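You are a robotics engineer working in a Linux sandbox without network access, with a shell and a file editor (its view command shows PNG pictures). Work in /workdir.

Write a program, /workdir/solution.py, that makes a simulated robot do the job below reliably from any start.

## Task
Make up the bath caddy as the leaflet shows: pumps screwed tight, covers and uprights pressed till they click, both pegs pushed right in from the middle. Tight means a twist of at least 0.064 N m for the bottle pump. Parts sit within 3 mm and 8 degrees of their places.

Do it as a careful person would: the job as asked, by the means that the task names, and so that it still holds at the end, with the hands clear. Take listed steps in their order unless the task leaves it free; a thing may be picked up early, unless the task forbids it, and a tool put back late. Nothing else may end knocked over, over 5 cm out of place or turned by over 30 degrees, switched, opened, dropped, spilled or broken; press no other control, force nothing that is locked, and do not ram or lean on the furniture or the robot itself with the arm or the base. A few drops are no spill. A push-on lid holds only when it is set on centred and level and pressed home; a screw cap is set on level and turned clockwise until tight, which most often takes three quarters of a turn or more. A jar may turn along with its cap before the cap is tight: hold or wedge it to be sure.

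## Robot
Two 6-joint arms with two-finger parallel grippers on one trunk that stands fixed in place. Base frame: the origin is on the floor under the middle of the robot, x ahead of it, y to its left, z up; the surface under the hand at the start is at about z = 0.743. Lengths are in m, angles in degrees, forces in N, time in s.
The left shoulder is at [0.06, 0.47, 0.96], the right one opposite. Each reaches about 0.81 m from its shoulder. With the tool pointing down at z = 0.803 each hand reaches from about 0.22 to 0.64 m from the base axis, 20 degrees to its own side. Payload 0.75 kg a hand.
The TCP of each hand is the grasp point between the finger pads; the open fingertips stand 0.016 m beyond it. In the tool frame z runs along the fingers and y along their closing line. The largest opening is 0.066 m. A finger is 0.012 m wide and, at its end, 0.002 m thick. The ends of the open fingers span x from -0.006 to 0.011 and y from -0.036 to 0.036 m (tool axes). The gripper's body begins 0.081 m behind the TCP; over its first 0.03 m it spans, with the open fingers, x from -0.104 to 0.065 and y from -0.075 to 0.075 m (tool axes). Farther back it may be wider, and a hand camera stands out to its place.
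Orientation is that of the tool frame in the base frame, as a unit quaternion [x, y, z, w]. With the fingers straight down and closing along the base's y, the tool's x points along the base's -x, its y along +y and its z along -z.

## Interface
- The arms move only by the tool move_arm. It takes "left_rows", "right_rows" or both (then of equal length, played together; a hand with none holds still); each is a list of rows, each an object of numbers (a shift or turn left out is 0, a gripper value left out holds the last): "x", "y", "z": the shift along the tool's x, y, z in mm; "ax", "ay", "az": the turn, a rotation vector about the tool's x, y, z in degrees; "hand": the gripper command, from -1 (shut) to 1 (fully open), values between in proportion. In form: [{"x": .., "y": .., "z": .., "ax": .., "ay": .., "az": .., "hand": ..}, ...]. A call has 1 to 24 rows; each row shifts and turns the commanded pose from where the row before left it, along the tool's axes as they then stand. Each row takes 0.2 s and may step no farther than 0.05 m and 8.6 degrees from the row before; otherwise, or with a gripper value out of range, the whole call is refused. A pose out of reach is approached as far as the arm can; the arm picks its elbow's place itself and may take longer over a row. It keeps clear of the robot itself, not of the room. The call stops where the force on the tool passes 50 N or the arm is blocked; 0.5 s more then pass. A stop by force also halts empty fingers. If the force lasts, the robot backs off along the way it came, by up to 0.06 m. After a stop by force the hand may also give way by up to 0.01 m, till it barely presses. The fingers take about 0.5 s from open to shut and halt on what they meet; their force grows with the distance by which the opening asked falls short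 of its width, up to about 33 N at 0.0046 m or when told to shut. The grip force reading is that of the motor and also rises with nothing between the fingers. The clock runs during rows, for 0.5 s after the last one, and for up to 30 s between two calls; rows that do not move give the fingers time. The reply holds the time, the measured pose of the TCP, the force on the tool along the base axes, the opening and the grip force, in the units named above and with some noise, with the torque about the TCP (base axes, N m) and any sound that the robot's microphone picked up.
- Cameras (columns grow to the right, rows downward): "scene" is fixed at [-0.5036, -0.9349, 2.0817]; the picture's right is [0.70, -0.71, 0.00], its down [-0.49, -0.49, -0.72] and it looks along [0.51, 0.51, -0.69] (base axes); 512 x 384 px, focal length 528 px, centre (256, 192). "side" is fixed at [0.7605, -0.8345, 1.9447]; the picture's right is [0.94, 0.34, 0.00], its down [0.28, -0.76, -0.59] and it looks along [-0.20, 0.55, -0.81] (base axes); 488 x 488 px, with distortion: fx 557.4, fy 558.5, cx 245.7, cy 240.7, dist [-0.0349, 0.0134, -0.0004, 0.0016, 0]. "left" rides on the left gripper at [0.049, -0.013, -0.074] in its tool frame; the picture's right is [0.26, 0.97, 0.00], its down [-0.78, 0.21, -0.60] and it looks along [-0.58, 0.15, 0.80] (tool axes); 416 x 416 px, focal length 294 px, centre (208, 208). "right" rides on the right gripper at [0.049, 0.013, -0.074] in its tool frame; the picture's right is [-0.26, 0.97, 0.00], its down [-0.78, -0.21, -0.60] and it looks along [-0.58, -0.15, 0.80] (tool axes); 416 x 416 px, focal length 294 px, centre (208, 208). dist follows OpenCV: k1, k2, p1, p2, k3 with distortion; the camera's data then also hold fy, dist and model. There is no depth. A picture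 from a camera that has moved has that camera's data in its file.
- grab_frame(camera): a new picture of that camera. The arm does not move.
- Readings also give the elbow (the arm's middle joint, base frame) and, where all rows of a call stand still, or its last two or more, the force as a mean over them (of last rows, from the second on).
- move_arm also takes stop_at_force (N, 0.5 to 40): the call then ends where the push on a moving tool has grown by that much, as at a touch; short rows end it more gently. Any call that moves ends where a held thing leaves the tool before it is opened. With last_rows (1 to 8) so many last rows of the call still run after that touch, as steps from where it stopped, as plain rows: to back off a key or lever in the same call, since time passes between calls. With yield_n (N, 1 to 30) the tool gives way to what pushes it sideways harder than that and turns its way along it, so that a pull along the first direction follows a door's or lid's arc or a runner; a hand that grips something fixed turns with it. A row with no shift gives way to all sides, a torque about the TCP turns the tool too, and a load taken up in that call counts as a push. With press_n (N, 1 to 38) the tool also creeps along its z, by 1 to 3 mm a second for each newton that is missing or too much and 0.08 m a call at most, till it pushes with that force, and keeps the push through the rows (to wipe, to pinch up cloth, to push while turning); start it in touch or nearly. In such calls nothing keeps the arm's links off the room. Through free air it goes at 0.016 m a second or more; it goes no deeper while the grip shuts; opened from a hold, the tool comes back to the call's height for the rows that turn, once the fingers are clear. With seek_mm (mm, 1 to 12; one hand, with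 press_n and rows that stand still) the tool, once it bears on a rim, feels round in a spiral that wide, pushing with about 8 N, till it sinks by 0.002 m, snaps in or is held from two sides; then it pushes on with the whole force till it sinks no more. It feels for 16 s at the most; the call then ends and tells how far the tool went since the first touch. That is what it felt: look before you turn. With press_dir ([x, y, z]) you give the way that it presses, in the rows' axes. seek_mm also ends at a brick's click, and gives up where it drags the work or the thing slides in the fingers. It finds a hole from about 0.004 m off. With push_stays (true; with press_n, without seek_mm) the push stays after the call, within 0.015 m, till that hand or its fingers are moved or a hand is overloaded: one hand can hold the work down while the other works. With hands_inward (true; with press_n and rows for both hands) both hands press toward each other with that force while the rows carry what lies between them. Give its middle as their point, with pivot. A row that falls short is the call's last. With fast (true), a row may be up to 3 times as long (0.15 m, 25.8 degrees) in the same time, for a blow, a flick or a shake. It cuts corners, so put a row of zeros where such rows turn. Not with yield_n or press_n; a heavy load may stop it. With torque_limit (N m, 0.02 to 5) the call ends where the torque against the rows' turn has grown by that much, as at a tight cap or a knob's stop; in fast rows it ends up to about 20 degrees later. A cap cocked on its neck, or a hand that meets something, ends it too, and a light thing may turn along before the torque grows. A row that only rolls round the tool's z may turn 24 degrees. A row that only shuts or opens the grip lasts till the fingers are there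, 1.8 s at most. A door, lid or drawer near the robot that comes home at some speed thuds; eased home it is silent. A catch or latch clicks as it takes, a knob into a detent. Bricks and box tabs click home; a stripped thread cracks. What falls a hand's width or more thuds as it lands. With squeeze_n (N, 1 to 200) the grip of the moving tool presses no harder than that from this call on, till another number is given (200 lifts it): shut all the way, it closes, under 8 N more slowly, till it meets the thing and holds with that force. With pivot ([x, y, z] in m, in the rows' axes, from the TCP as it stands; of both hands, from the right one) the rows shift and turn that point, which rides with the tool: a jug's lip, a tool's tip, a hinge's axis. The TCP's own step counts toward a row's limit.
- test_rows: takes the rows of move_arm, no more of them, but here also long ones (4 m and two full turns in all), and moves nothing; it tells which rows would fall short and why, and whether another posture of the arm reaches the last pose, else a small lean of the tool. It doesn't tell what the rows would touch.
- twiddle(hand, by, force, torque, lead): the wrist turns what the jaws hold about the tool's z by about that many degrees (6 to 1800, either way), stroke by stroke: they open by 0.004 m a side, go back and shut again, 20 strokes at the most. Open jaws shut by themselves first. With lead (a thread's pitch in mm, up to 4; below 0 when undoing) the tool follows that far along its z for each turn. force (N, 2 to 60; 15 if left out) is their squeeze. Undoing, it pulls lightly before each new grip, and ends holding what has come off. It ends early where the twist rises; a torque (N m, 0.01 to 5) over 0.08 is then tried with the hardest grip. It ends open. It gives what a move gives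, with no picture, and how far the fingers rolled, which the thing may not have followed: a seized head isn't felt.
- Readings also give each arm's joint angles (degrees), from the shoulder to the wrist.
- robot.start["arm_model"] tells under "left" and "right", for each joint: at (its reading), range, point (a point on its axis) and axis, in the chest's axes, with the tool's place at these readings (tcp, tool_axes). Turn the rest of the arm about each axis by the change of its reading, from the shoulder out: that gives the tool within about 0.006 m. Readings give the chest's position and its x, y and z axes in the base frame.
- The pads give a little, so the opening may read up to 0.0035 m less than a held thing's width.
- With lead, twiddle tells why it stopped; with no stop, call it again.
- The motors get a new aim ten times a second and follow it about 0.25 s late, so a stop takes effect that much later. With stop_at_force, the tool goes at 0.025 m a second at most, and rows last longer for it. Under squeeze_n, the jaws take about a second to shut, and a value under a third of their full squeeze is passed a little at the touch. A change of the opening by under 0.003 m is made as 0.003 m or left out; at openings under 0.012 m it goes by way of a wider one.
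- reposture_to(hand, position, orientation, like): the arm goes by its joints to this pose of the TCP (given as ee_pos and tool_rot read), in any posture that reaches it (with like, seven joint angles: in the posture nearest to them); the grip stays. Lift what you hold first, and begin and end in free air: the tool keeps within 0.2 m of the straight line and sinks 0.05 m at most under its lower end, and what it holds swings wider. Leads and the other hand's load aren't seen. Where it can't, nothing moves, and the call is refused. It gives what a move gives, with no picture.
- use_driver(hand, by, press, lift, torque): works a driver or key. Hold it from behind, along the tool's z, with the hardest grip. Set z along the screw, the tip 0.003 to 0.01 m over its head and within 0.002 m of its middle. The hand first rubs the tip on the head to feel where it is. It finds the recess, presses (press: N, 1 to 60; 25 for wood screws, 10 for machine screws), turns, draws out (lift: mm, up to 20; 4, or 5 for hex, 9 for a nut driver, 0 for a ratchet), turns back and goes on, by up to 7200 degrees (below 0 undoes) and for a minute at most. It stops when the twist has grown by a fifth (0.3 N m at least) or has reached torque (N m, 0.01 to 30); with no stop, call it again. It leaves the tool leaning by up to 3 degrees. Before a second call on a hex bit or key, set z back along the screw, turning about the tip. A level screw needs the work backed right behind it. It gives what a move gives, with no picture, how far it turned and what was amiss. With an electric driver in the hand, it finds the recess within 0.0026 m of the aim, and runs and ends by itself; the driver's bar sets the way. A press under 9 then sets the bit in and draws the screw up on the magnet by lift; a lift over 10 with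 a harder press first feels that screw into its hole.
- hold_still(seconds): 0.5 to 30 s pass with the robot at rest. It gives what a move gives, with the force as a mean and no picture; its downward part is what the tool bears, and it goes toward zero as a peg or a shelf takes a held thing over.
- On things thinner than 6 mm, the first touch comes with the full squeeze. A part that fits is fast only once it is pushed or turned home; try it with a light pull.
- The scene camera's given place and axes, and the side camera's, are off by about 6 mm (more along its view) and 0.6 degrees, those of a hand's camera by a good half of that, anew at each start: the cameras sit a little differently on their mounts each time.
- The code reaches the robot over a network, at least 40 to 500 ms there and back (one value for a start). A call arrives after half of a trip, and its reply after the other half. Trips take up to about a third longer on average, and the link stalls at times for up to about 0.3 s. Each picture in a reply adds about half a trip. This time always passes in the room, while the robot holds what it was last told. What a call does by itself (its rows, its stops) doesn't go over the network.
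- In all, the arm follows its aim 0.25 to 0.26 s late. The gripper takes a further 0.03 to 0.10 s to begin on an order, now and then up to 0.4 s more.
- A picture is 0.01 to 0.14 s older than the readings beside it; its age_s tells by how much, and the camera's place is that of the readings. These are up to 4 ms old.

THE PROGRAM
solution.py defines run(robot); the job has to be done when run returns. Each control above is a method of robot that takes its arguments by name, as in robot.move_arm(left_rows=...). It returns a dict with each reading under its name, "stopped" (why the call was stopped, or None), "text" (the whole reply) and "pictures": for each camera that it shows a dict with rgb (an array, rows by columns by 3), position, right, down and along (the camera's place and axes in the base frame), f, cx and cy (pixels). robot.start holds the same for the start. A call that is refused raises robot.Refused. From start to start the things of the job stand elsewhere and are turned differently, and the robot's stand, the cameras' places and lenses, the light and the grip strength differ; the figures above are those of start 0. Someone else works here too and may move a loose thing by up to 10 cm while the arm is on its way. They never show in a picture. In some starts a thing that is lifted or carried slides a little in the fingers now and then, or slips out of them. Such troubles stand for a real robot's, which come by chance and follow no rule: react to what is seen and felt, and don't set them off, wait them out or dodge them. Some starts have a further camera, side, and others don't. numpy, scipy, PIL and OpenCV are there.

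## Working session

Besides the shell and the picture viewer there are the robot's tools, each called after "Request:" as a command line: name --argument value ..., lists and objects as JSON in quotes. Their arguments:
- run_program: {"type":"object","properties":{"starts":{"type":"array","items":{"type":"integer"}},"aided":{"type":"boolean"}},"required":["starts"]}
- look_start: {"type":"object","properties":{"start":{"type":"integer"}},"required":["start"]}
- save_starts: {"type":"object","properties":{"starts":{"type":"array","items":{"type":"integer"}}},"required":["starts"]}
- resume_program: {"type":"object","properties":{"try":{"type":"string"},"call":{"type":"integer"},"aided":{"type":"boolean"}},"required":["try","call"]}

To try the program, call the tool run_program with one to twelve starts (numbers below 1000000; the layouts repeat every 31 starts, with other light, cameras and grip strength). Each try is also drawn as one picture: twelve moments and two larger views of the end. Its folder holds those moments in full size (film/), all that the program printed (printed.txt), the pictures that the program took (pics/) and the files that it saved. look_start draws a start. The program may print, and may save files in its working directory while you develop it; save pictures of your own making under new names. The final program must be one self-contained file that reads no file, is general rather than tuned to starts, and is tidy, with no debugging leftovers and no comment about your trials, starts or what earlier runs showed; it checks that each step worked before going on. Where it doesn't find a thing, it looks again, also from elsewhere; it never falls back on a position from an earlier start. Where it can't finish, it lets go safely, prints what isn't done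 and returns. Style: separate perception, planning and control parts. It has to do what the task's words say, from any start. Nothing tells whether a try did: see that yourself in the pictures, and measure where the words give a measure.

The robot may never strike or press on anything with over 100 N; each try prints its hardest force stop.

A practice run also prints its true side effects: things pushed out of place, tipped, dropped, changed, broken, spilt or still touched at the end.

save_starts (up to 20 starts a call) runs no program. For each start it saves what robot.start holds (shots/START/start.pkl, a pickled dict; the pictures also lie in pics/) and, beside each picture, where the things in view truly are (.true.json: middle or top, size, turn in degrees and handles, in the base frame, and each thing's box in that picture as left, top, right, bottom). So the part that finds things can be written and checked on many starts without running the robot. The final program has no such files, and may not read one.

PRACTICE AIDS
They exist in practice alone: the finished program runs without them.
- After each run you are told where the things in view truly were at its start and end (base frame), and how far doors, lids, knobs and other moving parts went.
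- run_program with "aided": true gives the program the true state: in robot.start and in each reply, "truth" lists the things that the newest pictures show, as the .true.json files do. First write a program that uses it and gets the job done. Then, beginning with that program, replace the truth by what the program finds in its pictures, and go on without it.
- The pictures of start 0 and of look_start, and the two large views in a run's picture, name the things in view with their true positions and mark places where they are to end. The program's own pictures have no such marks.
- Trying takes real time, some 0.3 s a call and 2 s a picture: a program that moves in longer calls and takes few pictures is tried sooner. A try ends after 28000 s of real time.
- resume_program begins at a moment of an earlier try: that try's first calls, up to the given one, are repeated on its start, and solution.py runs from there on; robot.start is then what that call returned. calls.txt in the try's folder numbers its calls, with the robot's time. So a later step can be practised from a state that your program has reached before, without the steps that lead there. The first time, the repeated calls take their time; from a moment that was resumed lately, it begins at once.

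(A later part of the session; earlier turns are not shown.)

```bash
cd /workdir && cat src/80_handling.py src/90_task.py
```

```text
# ======================================================================================================
# Control: handling the parts
# ======================================================================================================

IN_HAND = np.r_[np.array([2, 0.3, 2]) * MM, np.radians([0.4, 4, 0.4])]     # how a thing can shift between the pads
PECKS = [(0, 0), (0, 0), (0, 0), (0, 1.2), (0, -1.2), (1.2, 0), (-1.2, 0)]  # millimetres off the aim, try by try
THREAD_LEAD = 3.5
RUNNING_TORQUE, TIGHT_TORQUE, STALL_TORQUE = 0.06, 0.12, 0.42
HOLDING_FORCE = 8           # on a pump, so that the caddy does not turn with it


def misfit(thing, pose):
    """By how many millimetres and degrees a thing is off a pose."""
    apart = np.linalg.norm(thing.middle - carry(pose, thing.shape.middle)) / MM
    relative = inverse(pose) @ thing.pose
    spin = wrap(heading(relative[:, 0]), thing.kind.period) if thing.kind.period else 0.0
    return apart, np.hypot(angle_between(relative[:3, 2], UP), spin)


def sits_at(thing, pose):
    apart, turned = misfit(thing, pose)
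    return apart < 2.7 and turned < 6


def between_pads(load_pose, grasp):
    """The pose, near a load's, in which it lies flat and centred between the pads as its grasp has it."""
    offset = unscrew(shift(*-PAD) @ load_pose @ grasp @ shift(*PAD))
    return about(PAD, screw(offset * [1, 0, 1, 0, 1, 0])) @ inverse(grasp)


class Handler(Workplace):
    """Takes things up, puts them down, and fits and fastens them in the caddy."""

    def approach(self, hold):
        arm = self.take_turn(hold.hand)
        self.travel(arm, hold.above, hold.opening)
        return arm

    def sight_thing(self, arm, thing):
        """Fit a thing to a view from just above it, and make sure that it is still where it was."""
        world, view, before = self.world, self.look(arm), thing.pose
        spread = leeway(4, 0.7, spin=6) if thing.rest.firm else leeway(4, 1, 2, 6)
        track([thing], [view], world.others(thing), spread, leeway(4, spin=5), 0.55)
        support = fit_lengthwise(thing, [view], world.others(thing), spread)
        dev("sight", thing.kind.name, support, misfit(thing, before)) #DEV
        if support < 0.35:
            thing.pose = before
            world.doubts.append(thing.middle)
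        world.note_changes(view)
        if world.doubts or misfit(thing, before)[0] > 6 or misfit(thing, before)[1] > 9:
            raise Trouble(f"things have moved at the {thing.kind.name}")
        return thing.pose @ inverse(before)

    def sight_load(self, arm, view, scatter=2):
        """Fit the load's pose in the fingers to their own camera's view; returns its support."""
        thing, frame = arm.load, arm.tool @ shift(*PAD)
        before = thing.pose = arm.tool @ between_pads(arm.load_pose, arm.grasp)
        support = track([thing], [view], self.world.others(thing), IN_HAND, IN_HAND * scatter, 0.6, frame)
        dev("load", support, unscrew(shift(*-PAD) @ inverse(arm.tool) @ thing.pose @ inverse(arm.load_pose) @ shift(*PAD)) * MD, "op", arm.opening / MM) #DEV
        if support < 0.3:
            thing.pose = before
        arm.load_pose = inverse(arm.tool) @ thing.pose
        return support

    def sight_caddy(self, views, place):
        """Fit the caddy, and the parts that a place lies on, to the views; False if they show too little of it."""
        world = self.world
        if not world.shows(views, place):
            dev("unshown", world.shown) #DEV
            return False
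        before = world.base.pose #DEV
        if not world.refit_caddy(views):
            dev("caddy", world.base.score, world.shown) #DEV
            world.doubts.append(world.base.middle)
            raise Trouble("the caddy is not where it was")
        dev("caddy", world.base.score, world.shown, pose_gap(before, world.base.pose) * MD) #DEV
        for view in views:
            world.align(view)
        for host in world.hosts(place):
            before = host.middle #DEV
            world.refit_seated(host, views)
            dev("host", (host.middle - before) / MM) #DEV
        return True

    def watch(self, arm, place):
        """Have the other hand look from the side at how the load stands to its place."""
        world, thing, onlooker = self.world, arm.load, self.arms[OTHER[arm.hand]]
        before = inverse(world.landing(place)) @ thing.pose #DEV
        with world.including(solid("gripper", *finger_solids(arm.opening), *BODY_SOLIDS, pose=arm.tool)):
            views = self.look_at(onlooker, thing, place, 3)
            self.park(onlooker)
            if self.sight_caddy(views, place):
                spread = leeway(3, 3, 3, 3)
                track([thing], views, world.others(thing), spread, spread, 0.6)
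                thing.score = fit_lengthwise(thing, views, world.others(thing), spread)
                if thing.score > 0.4:
                    arm.load_pose = inverse(arm.tool) @ thing.pose
                change = inverse(arm.tool) @ thing.pose @ inverse(world.landing(place) @ before) @ arm.tool #DEV
                dev("watch", thing.score, unscrew(shift(*-PAD) @ change @ shift(*PAD)) * MD, "foot", pose_gap(before, inverse(world.landing(place)) @ thing.pose) * MD) #DEV

    def pick(self, thing, hold):
        """Take a thing and lift it; returns the arm that has it."""
        arm = self.approach(hold)
        goal = self.sight_thing(arm, thing) @ hold.tool
        arm.glide(shift(z=0.85 * hold.rise) @ goal, goal, pace=12.0)
        dev("down", pose_gap(goal, arm.tool) * MD, "op", arm.opening / MM, hold.opening / MM) #DEV
        if arm.tool[2, 3] - goal[2, 3] > 5 * MM:
            raise Trouble(f"the fingers have met something at the {thing.kind.name}")
        arm.settle(goal, PAD, 1.6 * MM, 2)
        arm.jaws(0, thing.kind.squeeze)
        dev("shut", pose_gap(goal, arm.tool) * MD, "op", arm.opening / MM, hold.width / MM) #DEV
        tools, widths, _ = grasps(thing.kind, self.world.scale)
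        if arm.shut:
            self.world.doubts.append(thing.middle)
            raise Trouble(f"the fingers have missed the {thing.kind.name}")
        grasp = arm.grasp = tools[hold.grasp]
        pose = min(alike(thing.kind, thing.pose), key=lambda pose: np.linalg.norm(pose_gap(pose @ grasp, goal)[3:]))
        arm.load, arm.load_pose = thing, between_pads(inverse(arm.tool) @ pose, grasp)
        self.lift(arm, hold)
        square = abs(arm.opening + MM - widths[hold.grasp]) < 2.5 * MM
        if self.sight_load(arm, self.look(arm), 2 if square else 5) < 0.5 and not square:
            raise Trouble(f"the {thing.kind.name} is askew in the fingers")
        return arm

    def lift(self, arm, hold):
        """Lift the load, but let go of it if a light pull does not move it."""
        thing, start = arm.load, arm.tool
        arm.glide(shift(z=0.02) @ start, free=False)
        dev("lift", pose_gap(start, arm.tool) * MD) #DEV
        if arm.tool[2, 3] - start[2, 3] < 7 * MM:
            self.release(arm, hold)
            self.world.doubts.append(thing.middle)
            raise Trouble(f"the {thing.kind.name} does not come up")
        arm.glide(shift(z=hold.rise) @ start)

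    def release(self, arm, hold):
        """Let go of the load where it is, and rise clear of it."""
        arm.relax()
        arm.load = None
        arm.jaws(max(hold.opening, arm.opening + 5 * MM))
        arm.glide(shift(z=hold.rise) @ arm.tool)

    def put_down(self, arm, pose):
        """Leave the load on the table at a pose."""
        thing, leave = arm.load, plan_leave(self.world, arm, [pose], TABLE_RISE)
        destination = leave.tool @ arm.load_pose
        self.travel(arm, leave.above)
        self.sight_load(arm, self.look(arm))
        goal = destination @ inverse(arm.load_pose)
        arm.glide(shift(z=0.03) @ goal, shift(z=-1.5 * MM) @ goal, pace=10.0, free=False)
        dev("put", pose_gap(goal, arm.tool) * MD) #DEV
        self.release(arm, leave)
        thing.pose = shift(*(thing.pose - destination)[:2, 3]) @ destination
        thing.rest = min(thing.kind.rests, key=lambda rest: abs(rest.attitude[2, 2] - destination[2, 2]))

    def drag(self, thing, drag):
        """Stand the fingertips on a thing and drag it over the mat."""
        dev("DRAG", thing.kind.name, drag.hold.hand, "tilt", angle_between(drag.hold.tool[:3, 2], -UP), drag.hold.tool[:3, 3] / MM, pose_gap(thing.pose, drag.outcome) * MD) #DEV
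        arm = self.approach(drag.hold)
        self.sight_thing(arm, thing)
        self.world.doubts.append(thing.middle)
        thing.pose = drag.outcome
        self.world.doubts.append(thing.middle)
        for tools in (drag.tools[:1], drag.tools[1:]):
            arm.glide(*shift(z=-8 * MM) @ tools, pace=7.0, free=False)
            dev("dragged", pose_gap(tools[-1], arm.tool) * MD) #DEV
        arm.relax()
        arm.glide(shift(z=TABLE_RISE) @ arm.tool)

    def hover(self, arm, goal):
        arm.glide(goal, pace=8.0)
        arm.settle(goal, carry(arm.load_pose, arm.load.shape.corners), 0.9 * MM)
        dev("over", pose_gap(goal @ arm.load_pose, arm.load.pose) * MD) #DEV

    def sinks_past(self, arm, goal, gate):
        arm.glide(shift(z=gate - 10 * MM) @ goal, pace=6.0, free=False)
        dev("gate", gate / MM, pose_gap(goal @ arm.load_pose, arm.load.pose) * MD) #DEV
        return arm.tool[2, 3] - goal[2, 3] < gate - 5 * MM

    def rubs_in(self, arm, goal, gate):
        """Rub the load lightly round on the rim that bars it; returns whether it has dropped in."""
        if CFG.get('seek'): #DEV
            arm.relax(); arm.play([REST]*8,press_n=5,seek_mm=5,press_dir=(-arm.tool[2,:3]).tolist()); return arm.tool[2, 3] - goal[2, 3] < gate - 5 * MM #DEV
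        height = arm.tool[2, 3] - goal[2, 3] - 2.5 * MM
        spiral = (turn("z", np.linspace(0, 900, 31)) @ shift(np.linspace(2, 5.5, 31) * MM, 0, height))[:, :3, 3]
        arm.follow(posture(arm.hand, shift(*spiral.T) @ goal), pace=4.0, free=False)
        dev("rubbed") #DEV
        return self.sinks_past(arm, goal, gate)

    def lower_through(self, arm, goal, gates):
        """Lower the load to the goal through openings at those heights; returns the height of one that bars it."""
        for gate in gates:
            if gate == gates[-1] and CFG.get('off'): a = self.world.rng.uniform(0, 6.3); goal = shift(CFG['off'] * np.cos(a), CFG['off'] * np.sin(a)) @ goal #DEV
            self.hover(arm, shift(z=gate + 5 * MM) @ goal)
            if not (self.sinks_past(arm, goal, gate) or (gate == gates[-1] and self.rubs_in(arm, goal, gate))):
                return gate
        arm.glide(shift(z=-3 * MM) @ goal, pace=6.0, free=False)
        dev("bottom", pose_gap(goal @ arm.load_pose, arm.load.pose) * MD) #DEV
        return None

    def slide_in(self, arm, goal, way):
        """Set the load down at the goal, and slide it a way from there."""
        self.hover(arm, shift(z=5 * MM) @ goal)
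        arm.glide(shift(z=0.5 * MM) @ goal, pace=6.0, free=False)
        dev("landed", pose_gap(goal @ arm.load_pose, arm.load.pose) * MD) #DEV
        arm.glide(shift(*way - 0.5 * MM * UP) @ goal, pace=4.0, free=False)
        dev("slid", 1.0, pose_gap(goal @ arm.load_pose, arm.load.pose) * MD) #DEV

    def insert(self, arm, place):
        """Bring the load into its place and let go of it there."""
        world, thing, size = self.world, arm.load, MM * self.world.scale
        leave = plan_leave(world, arm, [world.landing(place)], place.rise(world.scale))
        facing = inverse(world.landing(place)) @ leave.tool @ arm.load_pose
        gates = [gate * size for gate in place.gates]
        self.travel(arm, leave.above)
        view = self.look(arm)
        sure = self.sight_load(arm, view) > 0.5 and self.sight_caddy([view], place) and not place.short
        for attempt, (x, y) in enumerate(PECKS):
            if attempt or not sure:
                self.watch(arm, place)
            goal, barred = world.landing(place) @ shift(x * MM, y * MM) @ facing @ inverse(arm.load_pose), None
            if place.short:
                self.slide_in(arm, goal, 0.8 * (world.seat(place) - world.landing(place))[:3, 3])
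            else:
                barred = self.lower_through(arm, goal, gates)
            if not barred:
                self.release(arm, leave)
                return
            arm.glide(shift(z=barred + 8 * MM) @ goal, pace=8.0)
            gates = [gate for gate in gates if gate <= barred]
            if thing.kind.name == "cover" and attempt and len(gates) == len(place.gates):
                arm.load_pose = inverse(arm.tool) @ end_for_end(thing)
                arm.grasp = inverse(arm.load_pose)
                raise Trouble("the cover is upside down")
        raise Trouble(f"the {place} does not go in")

    def inspect(self, arm, thing, place, slack=0.0):
        """Whether a thing is seen to sit in a place, or to be short of that by no more than the slack."""
        world, others, views = self.world, self.world.others(thing), [self.look(arm)]
        shown = self.sight_caddy(views, place)
        thing.pose = world.nearest_seat(place, thing.pose, slack)
        support = shown and fit_things([thing], views, others, leeway(1.5, 1, 2, 2))
        dev("inspect", support, misfit(thing, world.nearest_seat(place, thing.pose, slack)), (inverse(world.seat(place)) @ thing.pose)[:3, 3] / MM) #DEV
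        if support < 0.55 or not sits_at(thing, world.nearest_seat(place, thing.pose, slack)):
            views = self.look_at(arm, thing, place, 3)
            self.sight_caddy(views, place)
            support = track([thing], views, others, leeway(3, 3, 5, 5), leeway(6, 8, 8, 8), 0.6)
            dev("inspect more", support, misfit(thing, world.nearest_seat(place, thing.pose, slack)), (inverse(world.seat(place)) @ thing.pose)[:3, 3] / MM) #DEV
            if support < 0.35:
                world.lose(thing)
                raise Trouble(f"the {thing.kind.name} is not where it was put")
        seat = world.nearest_seat(place, thing.pose, slack)
        if not sits_at(thing, seat):
            return False
        thing.pose = seat
        world.refit_seated(thing, views)
        return True

    def press_home(self, thing, forces=(10, 17, 24, 31, 38)):
        """Press a thing down with the fingertips, harder and harder till it clicks; returns whether it did."""
        hold = plan_press(self.world, thing)
        on_thing = inverse(thing.pose) @ hold.tool
        arm = self.approach(hold)
        self.sight_caddy([self.look(arm)], thing.place)
        goal, clicks = thing.pose @ on_thing, arm.clicks
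        arm.glide(shift(z=5 * MM) @ goal, pace=10.0)
        arm.settle(shift(z=5 * MM) @ goal, PAD, 1.4 * MM, 2)
        arm.glide(shift(z=-2 * MM) @ goal, pace=4.0, free=False)
        for force in forces:
            if arm.clicks > clicks or np.linalg.norm((arm.tool - goal)[:3, 3]) > 6 * MM:
                break
            arm.bear_down(goal, force)
            dev("press", force, pose_gap(goal, arm.tool) * MD, arm.reply[arm.hand + "_force"]) #DEV
        arm.relax()
        arm.glide(shift(z=hold.rise) @ arm.tool)
        return self.inspect(arm, thing, thing.place) and arm.clicks > clicks

    def twist(self, arm, sweep, pace, torque):
        """Bear down on what the fingers hold and turn it clockwise; returns whether it resisted with that torque."""
        width, count = arm.opening, int(np.ceil(sweep / 54))
        arm.bear_down(arm.tool, HOLDING_FORCE)
        resisted = any(arm.roll(sweep / count, pace, THREAD_LEAD, torque_limit=torque)
                       or arm.torque > STALL_TORQUE or abs(arm.opening - width) > 0.6 * MM for _ in range(count))
        dev("twist", arm.torque, arm.reply[arm.hand + "_force"], (arm.opening - width) / MM) #DEV
        arm.relax()
        return resisted

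    def screw_tight(self, pump):
        """Turn a pump stroke by stroke till it is tight; returns whether it then sits on its bottle."""
        world = self.world
        arm = self.approach(plan_stroke(world, pump)[0])
        views = [self.look(arm)]
        self.sight_caddy(views, pump.place)
        fit_things([pump], views, world.others(pump), leeway(1.5, 0.5))
        hold, sweep = plan_stroke(world, pump)
        grip, lowest = hold.tool, hold.tool[2, 3] - (pump.pose - world.seat(pump.place))[2, 3]
        turned, snug, tight = 0.0, False, False
        arm.glide(shift(z=0.04) @ grip, grip, pace=12.0)
        for _ in range(12):
            arm.settle(grip, np.zeros(3), MM)
            arm.jaws(0)
            roll, gripped = arm.motors[5], abs(arm.opening - hold.width) < 3 * MM
            dev("grip", pose_gap(grip, arm.tool) * MD, arm.opening / MM) #DEV
            if gripped and snug:
                snug = tight = self.twist(arm, 36, 3, TIGHT_TORQUE)
            elif gripped:
                snug = self.twist(arm, sweep, 8, RUNNING_TORQUE)
            stroke = arm.motors[5] - roll
            turned += stroke
            dev("stroke", stroke, turned, snug, tight, pose_gap(grip, arm.tool)[:3] / MM, arm.opening / MM) #DEV
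            arm.jaws(hold.opening)
            if tight or turned > 1300 or not gripped:
                break
            grip = shift(z=max(-THREAD_LEAD * MM * stroke / 360, lowest - grip[2, 3])) @ grip
            arm.roll(-stroke, 22)
        arm.glide(shift(z=hold.rise) @ arm.tool)
        return self.inspect(arm, pump, pump.place) and tight

    def squeeze_home(self, peg):
        """Squeeze a peg right into its upright; returns whether its head then touches the tenon."""
        world = self.world
        hold = plan_squeeze(world, peg)
        on_peg = inverse(peg.pose) @ hold.tool
        arm = self.approach(hold)
        self.sight_caddy([self.look(arm)], peg.place)
        goal = peg.pose @ on_peg
        arm.glide(shift(z=0.02) @ goal, goal, pace=8.0)
        arm.settle(goal, PAD, MM)
        arm.jaws(0)
        gap = arm.opening - 33.4 * MM * world.scale
        dev("squeezed", pose_gap(goal, arm.tool) * MD, gap / MM) #DEV
        arm.jaws(hold.opening)
        arm.glide(shift(z=hold.rise) @ arm.tool)
        peg.pose = world.seat(peg.place) @ shift(-max(gap, 0.0))
        return self.inspect(arm, peg, peg.place) and abs(gap + MM) < 2 * MM
# ======================================================================================================
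# The task
# ======================================================================================================

TRIES = 8
AWKWARD = 7                 # the cost of a hold that is used only if no better one can be brought about


class Job(Handler):
    """Follows the leaflet step by step, and recovers when a step goes wrong."""

    def __init__(self, robot, world):
        super().__init__(robot, world)
        self.setbacks = (Trouble, robot.Refused)
        self.finished = set()
        self.under_way = None       # the part that was last moved toward a place

    def persist(self, tries, action, *arguments):
        """Try an action until it says that it is done; returns whether it came to that."""
        for _ in range(tries):
            try:
                self.tidy_up()
                if action(*arguments):
                    return True
            except self.setbacks as setback:
                print(f"Trying again: {setback}.")
                dev("TROUBLE", setback) #DEV
        return False

    def tidy_up(self):
        """Get the hands empty and clear, and the scene known."""
        world = self.world
        for arm in self.arms.values():
            thing = arm.load
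            if thing and arm.shut:
                arm.load = None
                world.lose(thing)
            self.back_out(arm)
            if arm.load:
                self.put_down(arm, plan_unloading(world, arm))
                world.doubts.append(thing.middle)
        self.clear_doubts()

    def get_bearings(self):
        if self.world.mat: return True #DEV
        self.survey()
        base = self.world.base
        base.pose = max(base.pose @ turn("z", [0, 180]), key=lambda pose: pose[0, 0] - pose[1, 0])
        return True

    def carry_out(self, move, place=None):
        """Pick a thing up and put it in its place, or else down on the table; returns the arm if it was placed."""
        thing, take = move.thing, move.take
        dev("MOVE", thing.kind.name, take.hand, take.grasp, "final" if move.final else "via", "cost", take.cost, move.cost, "at", thing.middle / MM, "tilt", angle_between(take.tool[:3, 2], -UP), "q", take.posture.round()) #DEV
        self.world.failures[thing.kind, take.hand, take.grasp] += 1
        arm, placing = self.pick(thing, take), place and move.final
        if placing:
            self.insert(arm, place)
        else:
            self.put_down(arm, move.destination)
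        self.world.failures[thing.kind, take.hand, take.grasp] -= 1
        return arm if placing else None

    def clear_away(self, things, reserved):
        """Move one of the things to a free spot."""
        move = next(filter(None, (plan_clearing(self.world, thing, reserved) for thing in things)), None)
        if move:
            self.carry_out(move)
        return bool(move)

    def station_base(self):
        """One move toward having the base where the hands can do everything at it; True once it is there."""
        world, base = self.world, self.world.base
        stations, takes = stations_for_base(world), takes_of(world, base)
        for pose, blockers in stations:
            if np.array_equal(pose, base.pose):
                return True
            leaves = holds(world, base.kind, pose, TABLE_RISE)
            if best_pair(takes, leaves)[0] < 5:
                if not blockers:
                    cost, take, _ = best_pair(takes, leaves)
                    self.carry_out(Move(base, take, pose, cost, False))
                    return False
                if self.clear_away(blockers, [Thing(base.kind, pose)]):
                    return False
        raise Trouble("there is no room for the base within reach")

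    def plan_filling(self, place):
        """The best move that brings some loose part toward a place, or None."""
        world = self.world
        for skewed in (False, True):
            choices = {thing: takes_of(world, thing, skewed) for thing in world.spares(place)}
            order = {thing: least_cost(takes) - 9 * (thing is self.under_way) for thing, takes in choices.items()}
            if place.part == "upright":         # a standing upright may bar the way to the other one
                order = {thing: order[thing] - 100 * reach_to(thing.middle) for thing in order}
            for thing, takes in sorted(choices.items(), key=lambda choice: order[choice[0]]):
                move = takes and plan_move(world, thing, takes, world.landing(place), place.rise(world.scale))
                if move:
                    return move
        return None

    def draw_in(self, place):
        """Drag a part for a place into the open if it lies where it is hard to take."""
        world = self.world
        for thing in world.spares(place):
            drag = least_cost(takes_of(world, thing)) > AWKWARD and world.failures[thing.kind] < 4 and plan_drag(world, thing)
            if drag:
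                world.failures[thing.kind] += 1
                self.drag(thing, drag)
                return True
        return False

    def make_way(self, place):
        """Clear away something that keeps the fingers from a place or from a part for it."""
        world = self.world
        for thing in world.spares(place):
            for found in (holds(world, thing.kind, thing.pose, pick_rise(thing)),
                          holds(world, thing.kind, world.landing(place), place.rise(world.scale)),
                          skewed_holds(world, thing, pick_rise(thing))):
                if self.clear_away(*in_the_way(world, thing, found)):
                    return True
        return False

    def fill(self, place):
        """One move toward having the right part in a place; True once it is there."""
        world = self.world
        if world.occupant(place):
            return True
        if self.draw_in(place):
            return False
        move = self.plan_filling(place)
        if (not move or move.take.cost > AWKWARD) and self.make_way(place):
            return False
        if not move:
            self.search()
            return False
        thing = self.under_way = move.thing
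        clicks = self.arms[move.take.hand].clicks
        arm = self.carry_out(move, place)
        if not arm:
            return False
        thing.rest = Rest(firm=False)
        if not self.inspect(arm, thing, place, place.slack):
            raise Trouble(f"the {place} does not sit right")
        thing.place = place
        if not place.fastening or (place.fastening == "press" and arm.clicks > clicks):
            self.finished.add(place)
        return True

    def complete(self, place):
        """Fill a place and fasten its part; True once both are done."""
        if self.fill(place) and place not in self.finished:
            fasten = {"screw": self.screw_tight, "press": self.press_home, "squeeze": self.squeeze_home}[place.fastening]
            if not fasten(self.world.occupant(place)):
                raise Trouble(f"the {place} is not fast yet")
            self.finished.add(place)
        return place in self.finished

    def make_up_caddy(self):
        if not self.persist(3, self.get_bearings):
            return
        checkpoint(self, "survey") #DEV
        if len(self.world.caddy) == 1:
            self.persist(12, self.station_base)
        for step in LEAFLET:
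            for place in step * 2:
                if place not in self.finished:
                    checkpoint(self, place) #DEV
                    self.persist(TRIES, self.complete, place)
            if not self.finished.issuperset(step):
                return

    def withdraw(self):
        for arm in self.arms.values():
            self.park(arm)
        return True


def run(robot):
    job = Job(robot, World(robot.start))
    job.make_up_caddy()
    job.persist(4, job.withdraw)
    undone = [str(place) for step in LEAFLET for place in step if place not in job.finished]
    print("Not done: " + ", ".join(undone) + "." if undone else "The caddy is made up.")
```

```bash
cd /workdir && cat src/70_hands.py src/60_arm.py
```

```text
# ======================================================================================================
# Control: both arms among the things
# ======================================================================================================

PARKED = {hand: posture(hand, shift(0.29, 0.49 * SIDE[hand], 1.07) @ TOOL_DOWN) for hand in HANDS}
UNEXPLORED = solid("unexplored", block((230, 1000), 1600, (0, 935)))
LEAFLET_ZONE = solid("leaflet zone", np.vstack([block((590, 1200), 800, (0, 740)), block((830, 1200), 800, (0, 1340))]))


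class Workplace:
    """The two arms and the world: moving about and looking."""

    def __init__(self, robot, world):
        self.world = world
        self.arms = {hand: Arm(robot, hand, world.calibration[hand]) for hand in HANDS}
        self.working = None

    def obstacles(self, arm):
        world = self.world
        unknown = [UNEXPLORED] * bool(world.mat is None or world.doubts) + [LEAFLET_ZONE] * (not world.named("leaflet"))
        other = self.arms[OTHER[arm.hand]]
        return world.others(arm.load) + unknown + [TRUNK, room_for_arm(other.hand, other.posture)]

    def travel(self, arm, goal, opening=None):
        if not opening and np.abs(arm.posture - goal).max() < 3:
            return
        points = gripper_points(max(opening, arm.opening)) if opening else arm.outline()
        route = plan_route(self.world, arm.hand, arm.posture, goal, points, self.obstacles(arm))
        arm.follow(route[1:], opening=opening)

    def back_out(self, arm):
        """Lift the tool straight up until it is clear of everything."""
        tools = shift(z=np.arange(0, 0.13, 0.01)) @ arm.tool
        postures = posture(arm.hand, tools)
        count = max(1, int(np.cumprod(joint_margin(postures) > -5).sum()))
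        gaps = distance_to(self.world.others(arm.load), carry(tools[:count], arm.outline()), 0.012).min(1)
        if gaps.argmax():
            arm.glide(tools[gaps.argmax()], free=False)

    def park(self, arm):
        self.travel(arm, PARKED[arm.hand])

    def take_turn(self, hand):
        """The arm of that hand, with the other one out of its way."""
        self.park(self.arms[OTHER[hand]])
        if self.working != hand:
            self.working = hand
            self.arms[hand].anchor()
        return self.arms[hand]

    def look(self, arm):
        view = arm.look()
        return view.label(self.world.mat_colours[arm.hand]) if self.world.mat_colours else view

    def tour(self, arm, postures):
        views = []
        for q in postures:
            self.travel(arm, q, FULL_OPENING)
            views.append(self.look(arm))
        if not views:
            raise Trouble("there is no place to look from")
        return views

    def look_round(self, arm, targets, count, distances, variety=0.0):
        """Views from above of some points on the table."""
        world = self.world
        postures = lookouts(world, arm.hand, targets, distances, 25, self.obstacles(arm))
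        return self.tour(arm, plan_views(world, arm.hand, postures, targets, world.fixtures, count, arm.posture, variety))

    def look_at(self, arm, thing, place, count):
        """Views from several sides of a thing, and of the caddy round its place."""
        world = self.world
        own, near = (np.vstack([carry(part.pose, part.shape.points) for part in parts]) for parts in ([thing], world.caddy))
        near = near[np.argsort(Thing(thing.kind, world.seat(place)).distance(near))[:300]]
        targets = np.vstack([world.rng.choice(own, 40), world.rng.choice(near, 20)])
        postures = lookouts(world, arm.hand, targets, (0.15, 0.32), 10, self.obstacles(arm))[:250]
        return self.tour(arm, plan_views(world, arm.hand, postures, targets, world.things, count, arm.posture, 0.0))

    def look_over_half(self, hand, count):
        ground = self.world.ground(0.04) + 0.03 * UP
        return self.look_round(self.take_turn(hand), ground[ground[:, 1] * SIDE[hand] > 0], count, (0.24, 0.42), 0.1)

    def survey(self):
        """Look over the table, calibrate both arms on the base, and find the kit."""
        world = self.world
        views, close_ups, sightings = [], [], []
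        for hand in HANDS:
            views += self.look_over_half(hand, 13)
            sightings += [sight_base(view, world.table) for view in views[len(sightings):]]
            support, base = max(sightings, key=lambda sighting: sighting[0])
            targets = carry(base.pose if support > 0.5 else shift(0.48, 0, world.table), rim(0, 0, 0.2, 0.12, 0.028))
            close_ups += self.look_round(self.arms[hand], targets, 11, (0.26, 0.4), 1.0)
        self.views = views, close_ups #DEV
        if not calibrate_on_base(world, close_ups):
            raise Trouble("the base is not to be seen")
        world.take_stock(views + close_ups)

    def clear_doubts(self):
        """Look closely wherever the scene may have changed."""
        world = self.world
        while world.doubts:
            spot, ground = world.doubts[0], world.ground(0.03) + 0.03 * UP
            near = ground[np.argsort(np.linalg.norm(ground - spot, axis=1))[:55]]
            world.update(self.look_round(self.take_turn(nearer_hand(spot)), near, 7, (0.22, 0.36)), near)
            world.doubts = [other for other in world.doubts if np.linalg.norm(other - spot) > 0.05]

    def search(self):
        """Look over the whole table again."""
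        dev("TROUBLE", "search") #DEV
        views = [view for hand in HANDS for view in self.look_over_half(hand, 14)]
        self.world.update(views, self.world.ground(0.03))
# ======================================================================================================
# Control: one arm
# ======================================================================================================

FRICTION = np.array([0.3, 0.6, 0.45, 0.22, 0.15, 0.3])      # degrees by which a moving joint trails its aim
STIFFNESS = np.radians([43, 265, 227, 78, 37, 10.4])        # N m for each degree that it is held back
ROW_AXES = ("x", "y", "z", "ax", "ay", "az")
REST = {"x": 0.0}


def grip_row(opening):
    return {"hand": float(np.clip(2 * opening / FULL_OPENING - 1, -1, 1))}


def eased(hand, aims, pace):
    """Poses, one for each row, that lead through the postures at up to pace mm a row, easing in and out."""
    aims, marks = measure_path(hand, aims, pace, min(7.8, pace / 2))
    for count in itertools.count(1):
        speeds = np.minimum(np.arange(count, 0, -1) ** 1.5 / 7, np.minimum(np.arange(count) + 0.5, 1))
        if speeds.sum() >= marks[-1]:
            return forward(hand, respace(aims, marks, np.cumsum(speeds) * marks[-1] / speeds.sum()))


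class Arm:
    """Moves one tool to where it truly should be, allowing for the joints' give and friction."""

    def __init__(self, robot, hand, calibration):
        self.robot, self.hand, self.calibration = robot, hand, calibration
        self.bias, self.friction = np.zeros(6), FRICTION
        self.load = self.load_pose = None       # the thing in the fingers, and its pose in the tool's frame
        self.grasp = None                       # the tool's pose on that thing as it was planned
        self.clicks, self.picture = 0, None
        self.note(robot.start)
        self.anchor()

    @property
    def tool(self):
        return self.calibration.tool(self.motors)

    @property
    def posture(self):
        return self.motors + joint_step(self.hand, self.motors, forward(self.hand, self.motors), self.tool)

    @property
    def shut(self):
        return self.opening < MM

    @property
    def torque(self):
        return abs(np.dot(self.reply[f"{self.hand}_wrist_torque"], self.tool[:3, 2]))

    def note(self, reply):
        self.reply = reply
        self.motors, self.opening = read_joints(self.hand, reply), reply[f"{self.hand}_opening"]
        heard = reply["text"].partition("heard:")[2]
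        self.clicks += "click" in heard or "snap" in heard
        if self.load:
            self.load.pose = self.tool @ self.load_pose

    def outline(self):
        """Points all over the gripper and its load, in the tool's frame."""
        points = gripper_points(self.opening)
        return np.vstack([points, carry(self.load_pose, self.load.shape.skin)]) if self.load else points

    def aim_for(self, motors, way=0.0):
        """The command that brings the motors to these angles when they come the given way."""
        return motors - droop(self.hand, motors) + self.bias + self.friction * np.clip(way / 0.05, -1, 1)

    def anchor(self, aim=None):
        """Command a posture outright, by default the present one: rows let the command drift, and stops lose it."""
        self.aim, self.adrift = self.aim_for(self.motors) if aim is None else aim, 0
        pose = self.commanded = forward(self.hand, self.aim)
        try:
            self.note(self.robot.reposture_to(hand=self.hand, position=pose[:3, 3].tolist(),
                                              orientation=Rotation.from_matrix(pose[:3, :3]).as_quat().tolist(),
                                              like=list(self.reply[f"{self.hand}_joint angles"])))
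        except self.robot.Refused as refusal:
            print(f"The {self.hand} arm keeps its command: {refusal}")

    def rows_through(self, poses, axes=ROW_AXES):
        """Rows that take the command through the poses, rounded as the robot rounds them."""
        rows = []
        for pose in poses:
            step = unscrew(inverse(self.commanded) @ pose)
            step = np.r_[(step[:3] / MM).round(1), np.degrees(step[3:]).round(2)] * np.isin(ROW_AXES, axes)
            self.commanded = self.commanded @ screw(np.r_[step[:3] * MM, np.radians(step[3:])])
            rows.append(dict(zip(ROW_AXES, step.tolist())))
        return rows

    def play(self, rows, **options):
        """Play rows; returns why they were stopped, or None if they all ran."""
        for first in range(0, len(rows), 24):
            self.note(self.robot.move_arm(**{f"{self.hand}_rows": rows[first:first + 24]}, **options))
            self.adrift += 1
            if self.reply["stopped"] or "out of reach" in self.reply["text"]:
                reason = self.reply["stopped"] or "out of reach"
                self.anchor()
                return reason
        return None

    def send(self, rows, **options):
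        reason = self.play(rows, **options)
        if self.load and self.shut:
            raise Trouble(f"the {self.load.kind.name} has slipped out of the fingers")
        if reason:
            raise Trouble(f"the {self.hand} arm was stopped ({reason})")

    def command(self, aims, pace, rest=1, opening=None):
        rows = self.rows_through(eased(self.hand, np.vstack([self.aim, *aims]), pace))
        if opening:
            rows[len(rows) // 2].update(grip_row(opening))
        self.aim = aims[-1]
        self.send(rows + [REST] * rest)

    def follow(self, postures, pace=40.0, free=True, opening=None):
        """Pass through the postures; in free air, learn from where the joints come to rest."""
        path = [self.motors] + [self.calibration.motors_for(q) for q in postures]
        aims = [self.aim_for(motors, motors - before) for before, motors in zip(path, path[1:])]
        self.command(aims, pace, opening=opening)
        if free:
            if self.adrift > 5:
                self.anchor(self.aim)
            way = path[-1] - path[-2]
            self.learn(path[-1], np.sign(way) * (np.abs(way) > 0.05))

    def learn(self, motors, way):
        """Correct the joints' bias and friction by how far the driven ones have missed."""
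        miss = np.abs(way) * np.clip(motors - self.motors, -0.4, 0.4)
        self.bias = np.clip(self.bias + 0.15 * miss, -1.2, 1.2)
        self.friction = np.clip(self.friction + 0.1 * miss * way, 0.3 * FRICTION, 2 * FRICTION)

    def line(self, start, goal):
        """Postures on the straight way between two poses."""
        gap = pose_gap(start, goal)
        count = 1 + int(max(np.linalg.norm(gap[:3]) / 0.008, np.linalg.norm(gap[3:]) / 0.05))
        postures = posture(self.hand, blend(start, goal, np.r_[0.15, 1:count + 1] / count))
        if joint_margin(postures[-1]) < -5 or np.abs(postures[-1] - self.motors).max() > 150:
            raise Trouble(f"the {self.hand} arm does not reach")
        return postures[joint_margin(postures) > -99]

    def glide(self, *goals, pace=15.0, free=True):
        """Go straight from pose to pose."""
        self.follow(np.vstack([self.line(*leg) for leg in zip((self.tool, *goals), goals)]), pace, free)

    def settle(self, goal, points, tolerance, tries=3):
        """Nudge the joints until points that ride with the tool are, seen from above, where the goal has them."""
        motors = self.calibration.motors_for(self.line(goal, goal)[-1])
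        for _ in range(tries):
            miss = (carry(self.tool, points) - carry(goal, points)) * [1, 1, 0.4]
            if np.linalg.norm(miss, axis=-1).max() < tolerance:
                break
            way = motors - self.motors
            way = np.sign(way) * (np.abs(way) > [0.03, 0.06, 0.05, 0.06, 0.06, 0.1])
            self.command([self.aim_for(motors, way)], 5.0)
            self.learn(motors, way)

    def bear_down(self, pose, force):
        """Push straight down with a force on what the fingertips touch at that pose, by aiming beyond it."""
        motors = self.calibration.motors_for(self.line(pose, pose)[-1])
        push = -force * UP
        torque = np.degrees(jacobian(self.hand, motors)).T @ np.r_[push, np.cross(pose[:3, 2] * FINGERTIP, push)]
        self.command([self.aim_for(motors, torque) + torque / STIFFNESS], 5.0, rest=2)

    def relax(self):
        self.command([self.aim_for(self.motors)], 10.0, rest=0)

    def roll(self, angle, pace, lead=0.0, **options):
        """Roll the tool clockwise about its z, advancing lead mm a turn; returns why that was stopped, or None."""
        angles = np.linspace(0, angle, int(abs(angle) / pace) + 2)[1:]
        poses = self.commanded @ turn("z", angles) @ shift(z=lead * MM * angles / 360)
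        rolled = self.aim + [0, 0, 0, 0, 0, angle]
        self.aim = rolled + joint_step(self.hand, rolled, forward(self.hand, rolled), poses[-1])
        return self.play(self.rows_through(poses, ("z", "az")), **options)

    def jaws(self, opening, squeeze=200):
        """Open the fingers that wide, or with 0 shut them on a thing with the given squeeze."""
        self.send([grip_row(opening)] + [REST] * (1 if opening else 3), squeeze_n=squeeze)

    def look(self):
        self.picture = self.robot.grab_frame(camera=self.hand)["pictures"][self.hand]
        return self.view_from(self.motors)

    def view_from(self, motors):
        """The last picture as if taken in some posture, which tells what would be in sight there."""
        return View(self.picture, self.hand, motors, self.opening).locate(self.calibration)
```

```bash
cd /workdir && cat src/48_world.py src/56_drags.py
```

```text
# ======================================================================================================
# Perception: what is known of the scene
# ======================================================================================================

class World:
    """The table, the things on it, the kit's size and the arms' errors."""

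    def __init__(self, start):
        self.calibration = {
            hand: Calibration(hand, inverse(read_tool(hand, start)) @ read_camera(start["pictures"][hand]))
            for hand in HANDS}
        self.table, self.scale = 0.743, 1.0
        self.base = self.mat = None
        self.things, self.mat_colours = [], {}
        self.doubts = []                # spots round which the scene may have changed
        self.failures = Counter()       # by kind, hand and grasp; by kind alone, how often it was dragged
        self.rng = np.random.default_rng(0)

    @property
    def fixtures(self):
        return [thing for thing in self.things if not thing.kind.pinches]

    @property
    def caddy(self):
        return [self.base] + [thing for thing in self.things if thing.place]

    @property
    def loose(self):
        return self.others(*self.fixtures, *self.caddy)

    def named(self, name):
        return [thing for thing in self.things if thing.kind.name == name]

    def others(self, *things):
        return [thing for thing in self.things if thing not in things]

    def lacking(self, kind):
        return COUNT.get(kind.name, 1) - len(self.named(kind.name))

    def spares(self, place):
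        return [thing for thing in self.loose if thing.kind.name == place.part]

    def occupant(self, place):
        return next((thing for thing in self.things if thing.place is place), None)

    def hosts(self, place):
        """The parts of the caddy, other than the base, that a place lies on."""
        return [thing for thing in self.caddy[1:] if thing.kind.name.endswith(place.host)
                and (place.part == "handle" or np.allclose(thing.place.position[:2], place.position[:2], atol=10))]

    def seat(self, place):
        """The pose of a part that is home in its place, given how its hosts truly stand."""
        pose, hosts = self.base.pose @ place.seat(self.scale), self.hosts(place)
        if not hosts:
            return pose
        near_top = 0.92 * hosts[0].shape.corners[:, 2].max() * UP
        drawn = np.array([carry(self.base.pose @ host.place.seat(self.scale), near_top) for host in hosts])
        true = np.array([carry(host.pose, near_top) for host in hosts])
        spin = turn("z", heading(true[-1] - true[0]) - heading(drawn[-1] - drawn[0]))
        return shift(*(true - drawn).mean(0)[:2]) @ pose @ spin

    def landing(self, place):
        return self.seat(place) @ shift(-place.short * MM * self.scale, 0, place.proud * MM * self.scale)

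    def nearest_seat(self, place, pose, slack):
        """Of the poses that are short of a place's seat by up to the slack, the one nearest to a given pose."""
        seat = self.seat(place)
        return seat @ shift(*np.clip((inverse(seat) @ pose)[:3, 3], np.minimum(slack, 0), np.maximum(slack, 0)))

    def rescale(self, rise, factor):
        self.table += rise
        self.scale *= factor
        for kind in KINDS.values():
            kind.shape.resize(factor)
        for thing in self.things:
            thing.pose = shift(z=rise) @ thing.pose

    def ground(self, pitch):
        """Points all over the table, as far as it is known."""
        points = np.array([(x, y, self.table) for x in np.arange(0.24, 0.86, pitch) for y in np.arange(-0.66, 0.67, pitch)])
        return points[self.mat.distance(points) < 0] if self.mat else points

    @contextlib.contextmanager
    def including(self, thing):
        self.things.append(thing)
        try:
            yield
        finally:
            self.things.remove(thing)

    def lose(self, thing):
        self.doubts.append(thing.middle)
        if thing is not self.base:
            self.things.remove(thing)

    def take_stock(self, views):
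        """Calibrate the arms on the views of the whole table, and find everything in them."""
        refine_calibration(self, views)
        for hand in HANDS:
            self.mat_colours[hand] = mat_colour([view for view in views if view.hand == hand], self.table)
        for view in views:
            view.label(self.mat_colours[view.hand])
        grid = ColourGrid(views, self.table, self.things)
        self.mat = find_mat(grid)
        self.things += find_leaflet(grid)
        self.find_lacking(views)
        refine_calibration(self, views)
        for thing in self.others(*self.named("leaflet")):
            if confirm(thing, views, self.others(thing)) < 0.48:
                self.doubts.append(thing.middle)

    def find_lacking(self, views, area=WORK_AREA, floors=(0.0,), doubted=()):
        """Look in the views for whatever belongs to the kit and has no known place."""
        grid = ColourGrid(views, self.table, self.things, area)
        for kind in filter(self.lacking, KINDS.values()):
            hints = [thing for thing in doubted if thing.kind is kind]
            self.things += detect(self, grid, kind, self.lacking(kind), self.things, floors, hints)
            if kind.name in ("handle", "upright"):
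                grid = ColourGrid(views, self.table, self.things, area)

    def update(self, views, covered):
        """Bring up to date the part of the table whose points the views cover."""
        def within(thing, margin):
            return np.linalg.norm((covered - thing.middle)[:, :2], axis=1).min() < margin

        if within(self.base, 0.08) and not self.refit_caddy(best_views(self.base, views, 5)):
            self.find_caddy(views)
        doubted = [thing for thing in self.loose if within(thing, 0.03) and confirm(thing, views, self.others(thing)) < 0.55]
        self.things = self.others(*doubted)
        area = np.array([covered.min(0) - 0.15, covered.max(0) + 0.15])[:, :2]
        self.find_lacking(views, area, (0.0, self.base.shape.corners[:, 2].max()), doubted)

    def refit_caddy(self, views):
        """Fit the base and all that sits in it, as one body, to the views; returns whether they bear that out."""
        caddy, pose = self.caddy, self.base.pose
        level = shift(*pose[:2, 3], self.table) @ turn("z", heading(pose[:, 0]))
        move_together(caddy, level @ inverse(pose))
        self.base.score = track(caddy, views, self.others(*caddy), leeway(3, 1, 0.2, 1.5), leeway(8, spin=3), 0.58)
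        if self.base.score < 0.44:
            move_together(caddy, level @ inverse(self.base.pose))
        return self.base.score >= 0.44

    def align(self, view):
        """Move a view's camera by the little that makes it agree with the caddy."""
        caddy, before = self.caddy, self.base.pose
        fit_things(caddy, [view], self.others(*caddy), leeway(0.7, 0.7, 0.1, 0.2), (3, 2))
        back = before @ inverse(self.base.pose)
        move_together(caddy, back)
        view.place(back @ view.camera)

    def shows(self, views, place):
        """Whether the views take in enough of the caddy round a place."""
        spot = self.seat(place)[:2, 3]
        found = find_edges(views, self.caddy, self.things, 2)
        self.shown = sum(np.sum(np.linalg.norm(edges.linearised()[0][:, :2] - spot, axis=1) < 0.07) for edges in found) #DEV
        return sum(np.sum(np.linalg.norm(edges.linearised()[0][:, :2] - spot, axis=1) < 0.07) for edges in found) > 60

    def refit_seated(self, thing, views):
        """Fit a seated part, with what is fastened on top of it, within the play that its seat leaves."""
        stack = [thing] + [part for part in self.caddy[1:] if part.place.host == "bottle" and thing in self.hosts(part.place)]
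        play = leeway(0.3, tilt=1, spin=1) if thing.kind.name == "upright" else leeway(1, spin=2)
        fit_things(stack, views, self.others(*stack), play, (7, 4, 2), thing.pose)

    def find_caddy(self, views):
        """Look for the caddy anew by its outline on the mat."""
        base, caddy, others = self.base, self.caddy, self.others(*self.caddy)
        kind = replace(base.kind, colours=tuple({colour for thing in caddy for colour in thing.kind.colours}))
        proposals = propose(self, ColourGrid(views, self.table, others), kind, kind.rests[0], 0.0, others, 10)
        start, trials = base.pose, [(0.4, base.pose)]
        for _, proposal in proposals:
            pose = max(proposal.pose @ turn("z", [0, 180]), key=lambda pose: pose[:, 0] @ start[:, 0])
            move_together(caddy, pose @ inverse(base.pose))
            support = fit_things(caddy, best_views(base, views, 5), others, leeway(), (12, 9, 7, 5, 3, 2))
            trials.append((support, base.pose))
        move_together(caddy, max(trials, key=lambda trial: trial[0])[1] @ inverse(base.pose))

    def note_changes(self, view):
        """Put in doubt the places of loose things where a view shows the bare mat."""
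        for thing in self.loose:
            if np.mean(view.room_at(carry(thing.pose, thing.shape.core)) > 1) > 0.7:
                others = self.others(thing)
                if (colour_support(thing, [view], others)[1] > 0.6
                        and edge_support(find_edges([view], [thing], others, 3)) < 0.2):
                    self.doubts.append(thing.middle)
# ======================================================================================================
# Planning: dragging a flat thing to where it can be taken
# ======================================================================================================

DRAG_OPENING = 5 * MM
DRAG_GRID = 0.008 * np.moveaxis(np.mgrid[-33:13, -60:61, :1], 0, -1)[:, :, 0]
STRIDES = np.hypot(*np.mgrid[-1:2, -1:2])


@dataclass
class Drag:
    hold: Hold              # where the fingertips come down on the thing
    tools: np.ndarray       # their way from there
    outcome: np.ndarray     # the pose that the thing should then have


def dragging_tools(hand, tips):
    """Tool poses with the fingertips at some points, leaning outward as far as the reach there needs."""
    outward = tips - shoulder(hand)
    lean = np.clip(300 * (np.linalg.norm(outward[:, :2], axis=1) - 0.575), 0, 60)
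    return shift(*tips.T) @ turn("z", heading(outward)) @ turn("y", -lean) @ TOOL_DOWN @ shift(-5 * MM, 0, -FINGERTIP)


def drag_costs(world, hand, spot, tolls, others):
    """For each shift of the grid, what it costs a hand to drag a spot so far, with tolls for the shifts on the way."""
    free, tolls = np.isfinite(tolls), tolls.copy()
    postures = posture(hand, dragging_tools(hand, spot + DRAG_GRID[free]))
    rooms = [clearance(world, hand, some, gripper_points(DRAG_OPENING), others)
             for some in np.array_split(np.nan_to_num(postures), 1 + len(postures) // 200)]
    tolls[free] += np.where((joint_margin(postures) > -1) & (np.concatenate(rooms) > 5 * MM), 0, np.inf)
    costs = np.where(DRAG_GRID.any(-1), np.inf, tolls)
    for _ in range(sum(costs.shape)):
        costs = np.minimum(costs, ndimage.grey_erosion(costs, structure=-STRIDES) + tolls)
    return costs


def way_to(cell, costs):
    """The shifts that lead most cheaply from the middle of the grid to a cell, with the bends smoothed."""
    padded, cells = np.pad(costs, 1, constant_values=np.inf), [tuple(cell)]
    while DRAG_GRID[cells[-1]].any():
        i, j = cells[-1]
        step = np.unravel_index(np.argmin(padded[i:i + 3, j:j + 3] + STRIDES), (3, 3))
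        cells.append((i + step[0] - 1, j + step[1] - 1))
    way = DRAG_GRID[tuple(np.transpose(cells[::-1]))]
    return np.vstack([way[0], (way[:-2] + way[1:-1] + way[2:]) / 3, way[-1]])


def awkwardness(world, thing, pose):
    """What it would cost to take a thing at a pose, given that it may come to lie a little turned."""
    poses = about(carry(pose, thing.shape.middle), turn("z", [-10, 0, 10])) @ pose
    found = [best_of_each_grasp(world, holds(world, thing.kind, pose, TABLE_RISE), world.others(thing)) for pose in poses]
    return np.mean([min(least_cost(some), 12) for some in found])


def plan_drag(world, thing):
    """The best way to drag a flat thing, with the fingertips on its top, to where it is easier to take; or None."""
    points, others = carry(thing.pose, thing.shape.skin), world.others(thing)
    top, outline = points[points[:, 2] > points[:, 2].max() - MM], world.rng.choice(points, 120)
    if top[0, 2] > world.table + 0.032 or not thing.rest.firm:
        return None
    gaps = np.array([distance_to(others, row[:, None] + outline, 0.025).min(1) for row in DRAG_GRID])
    gaps = np.minimum(gaps, -world.mat.distance(DRAG_GRID + thing.middle) - 0.05)
    tolls = np.where(gaps > min(gaps[~DRAG_GRID.any(-1)][0] - MM, 2 * MM), 0.1 + 5 * (1 - gaps / 0.025) ** 2, np.inf)
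    lengthwise = thing.pose[:3, np.ptp(thing.shape.corners, axis=0).argmax()]
    handles = [(hand, top.mean(0) + share * np.ptp(top @ lengthwise) * lengthwise) for hand in HANDS for share in (0, -0.4, 0.4)]
    costs = np.array([drag_costs(world, hand, spot, tolls, others) + 300 * np.linalg.norm(spot - top.mean(0))
                      for hand, spot in handles])
    least = costs.min(0)
    cells = sorted(map(tuple, 3 * np.argwhere(np.isfinite(least[::3, ::3]))), key=least.item)[1:300]
    outlook = {cell: awkwardness(world, thing, shift(*DRAG_GRID[cell]) @ thing.pose) for cell in cells}
    bound = awkwardness(world, thing, thing.pose) - 2
    for cell in sorted((cell for cell in cells if outlook[cell] < bound), key=lambda cell: outlook[cell] + least[cell] / 20):
        best = costs[:, cell[0], cell[1]].argmin()
        hand, spot = handles[best]
        tools = dragging_tools(hand, spot + way_to(cell, costs[best]))
        for hold in plain_holds(tools[:1], DRAG_OPENING, 0.035, hands=[hand]):
            return Drag(replace(hold, opening=DRAG_OPENING), tools, shift(*DRAG_GRID[cell]) @ thing.pose)
    return None
```

```bash
cd /workdir && cat tools/lg; tools/brief 035_start19; grep -n "=====" runs/035_start19/log.txt | tail -5
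```

```text
#!/bin/bash
# lg RUN from to [grep -E pattern]
awk -v a=$2 -v b=$3 '$1>=a && $1<=b' /workdir/runs/$1/log.txt | cut -d' ' -f1,3- | cut -c1-120 | grep -E "${4:-.}" | grep -v "stops so far: [0-9]*, the hardest at [0-9]* N$"
283 519s ===== front right yellow bottle cpu 18 real 378
283 519s MOVE yellow bottle left 2 final cost 0.15 0.86 at [588 418.9 788.6] tilt 15.0 q [-9 37 86 11 44 143]
317 597s TROUBLE the right arm has no clear way
343 645s MOVE yellow bottle left 2 final cost 0.87 1.58 at [364.2 185.6 788.6] tilt 15.0 q [-51 30 100 17 56 61]
363 690s TROUBLE the left arm does not reach
866 1712s ===== front left cover cpu 80 real 1613
866 1712s MOVE cover left 12 final cost 0.09 2.47 at [294.1 237 763] tilt 0.00 q [-44 22 124 -0 35 157]
877 1736s TROUBLE the hand does not get there
940 1847s ===== front right cover cpu 88 real 1728
959 1888s MOVE cover left 7 final cost 0.68 2.99 at [413.2 414.8 763] tilt 45.0 q [14 40 105 -41 68 -32]
1000 1965s TROUBLE the cover is not where it was put
1017 2000s TROUBLE search
1084 2128s TROUBLE search
1150 2258s TROUBLE search
276:688 1345s ===== front right pump cpu 60 real 1234
315:765 1499s ===== back left cover cpu 64 real 1406
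353:826 1633s ===== back right cover cpu 76 real 1542
381:866 1712s ===== front left cover cpu 80 real 1613
421:940 1847s ===== front right cover cpu 88 real 1728
```

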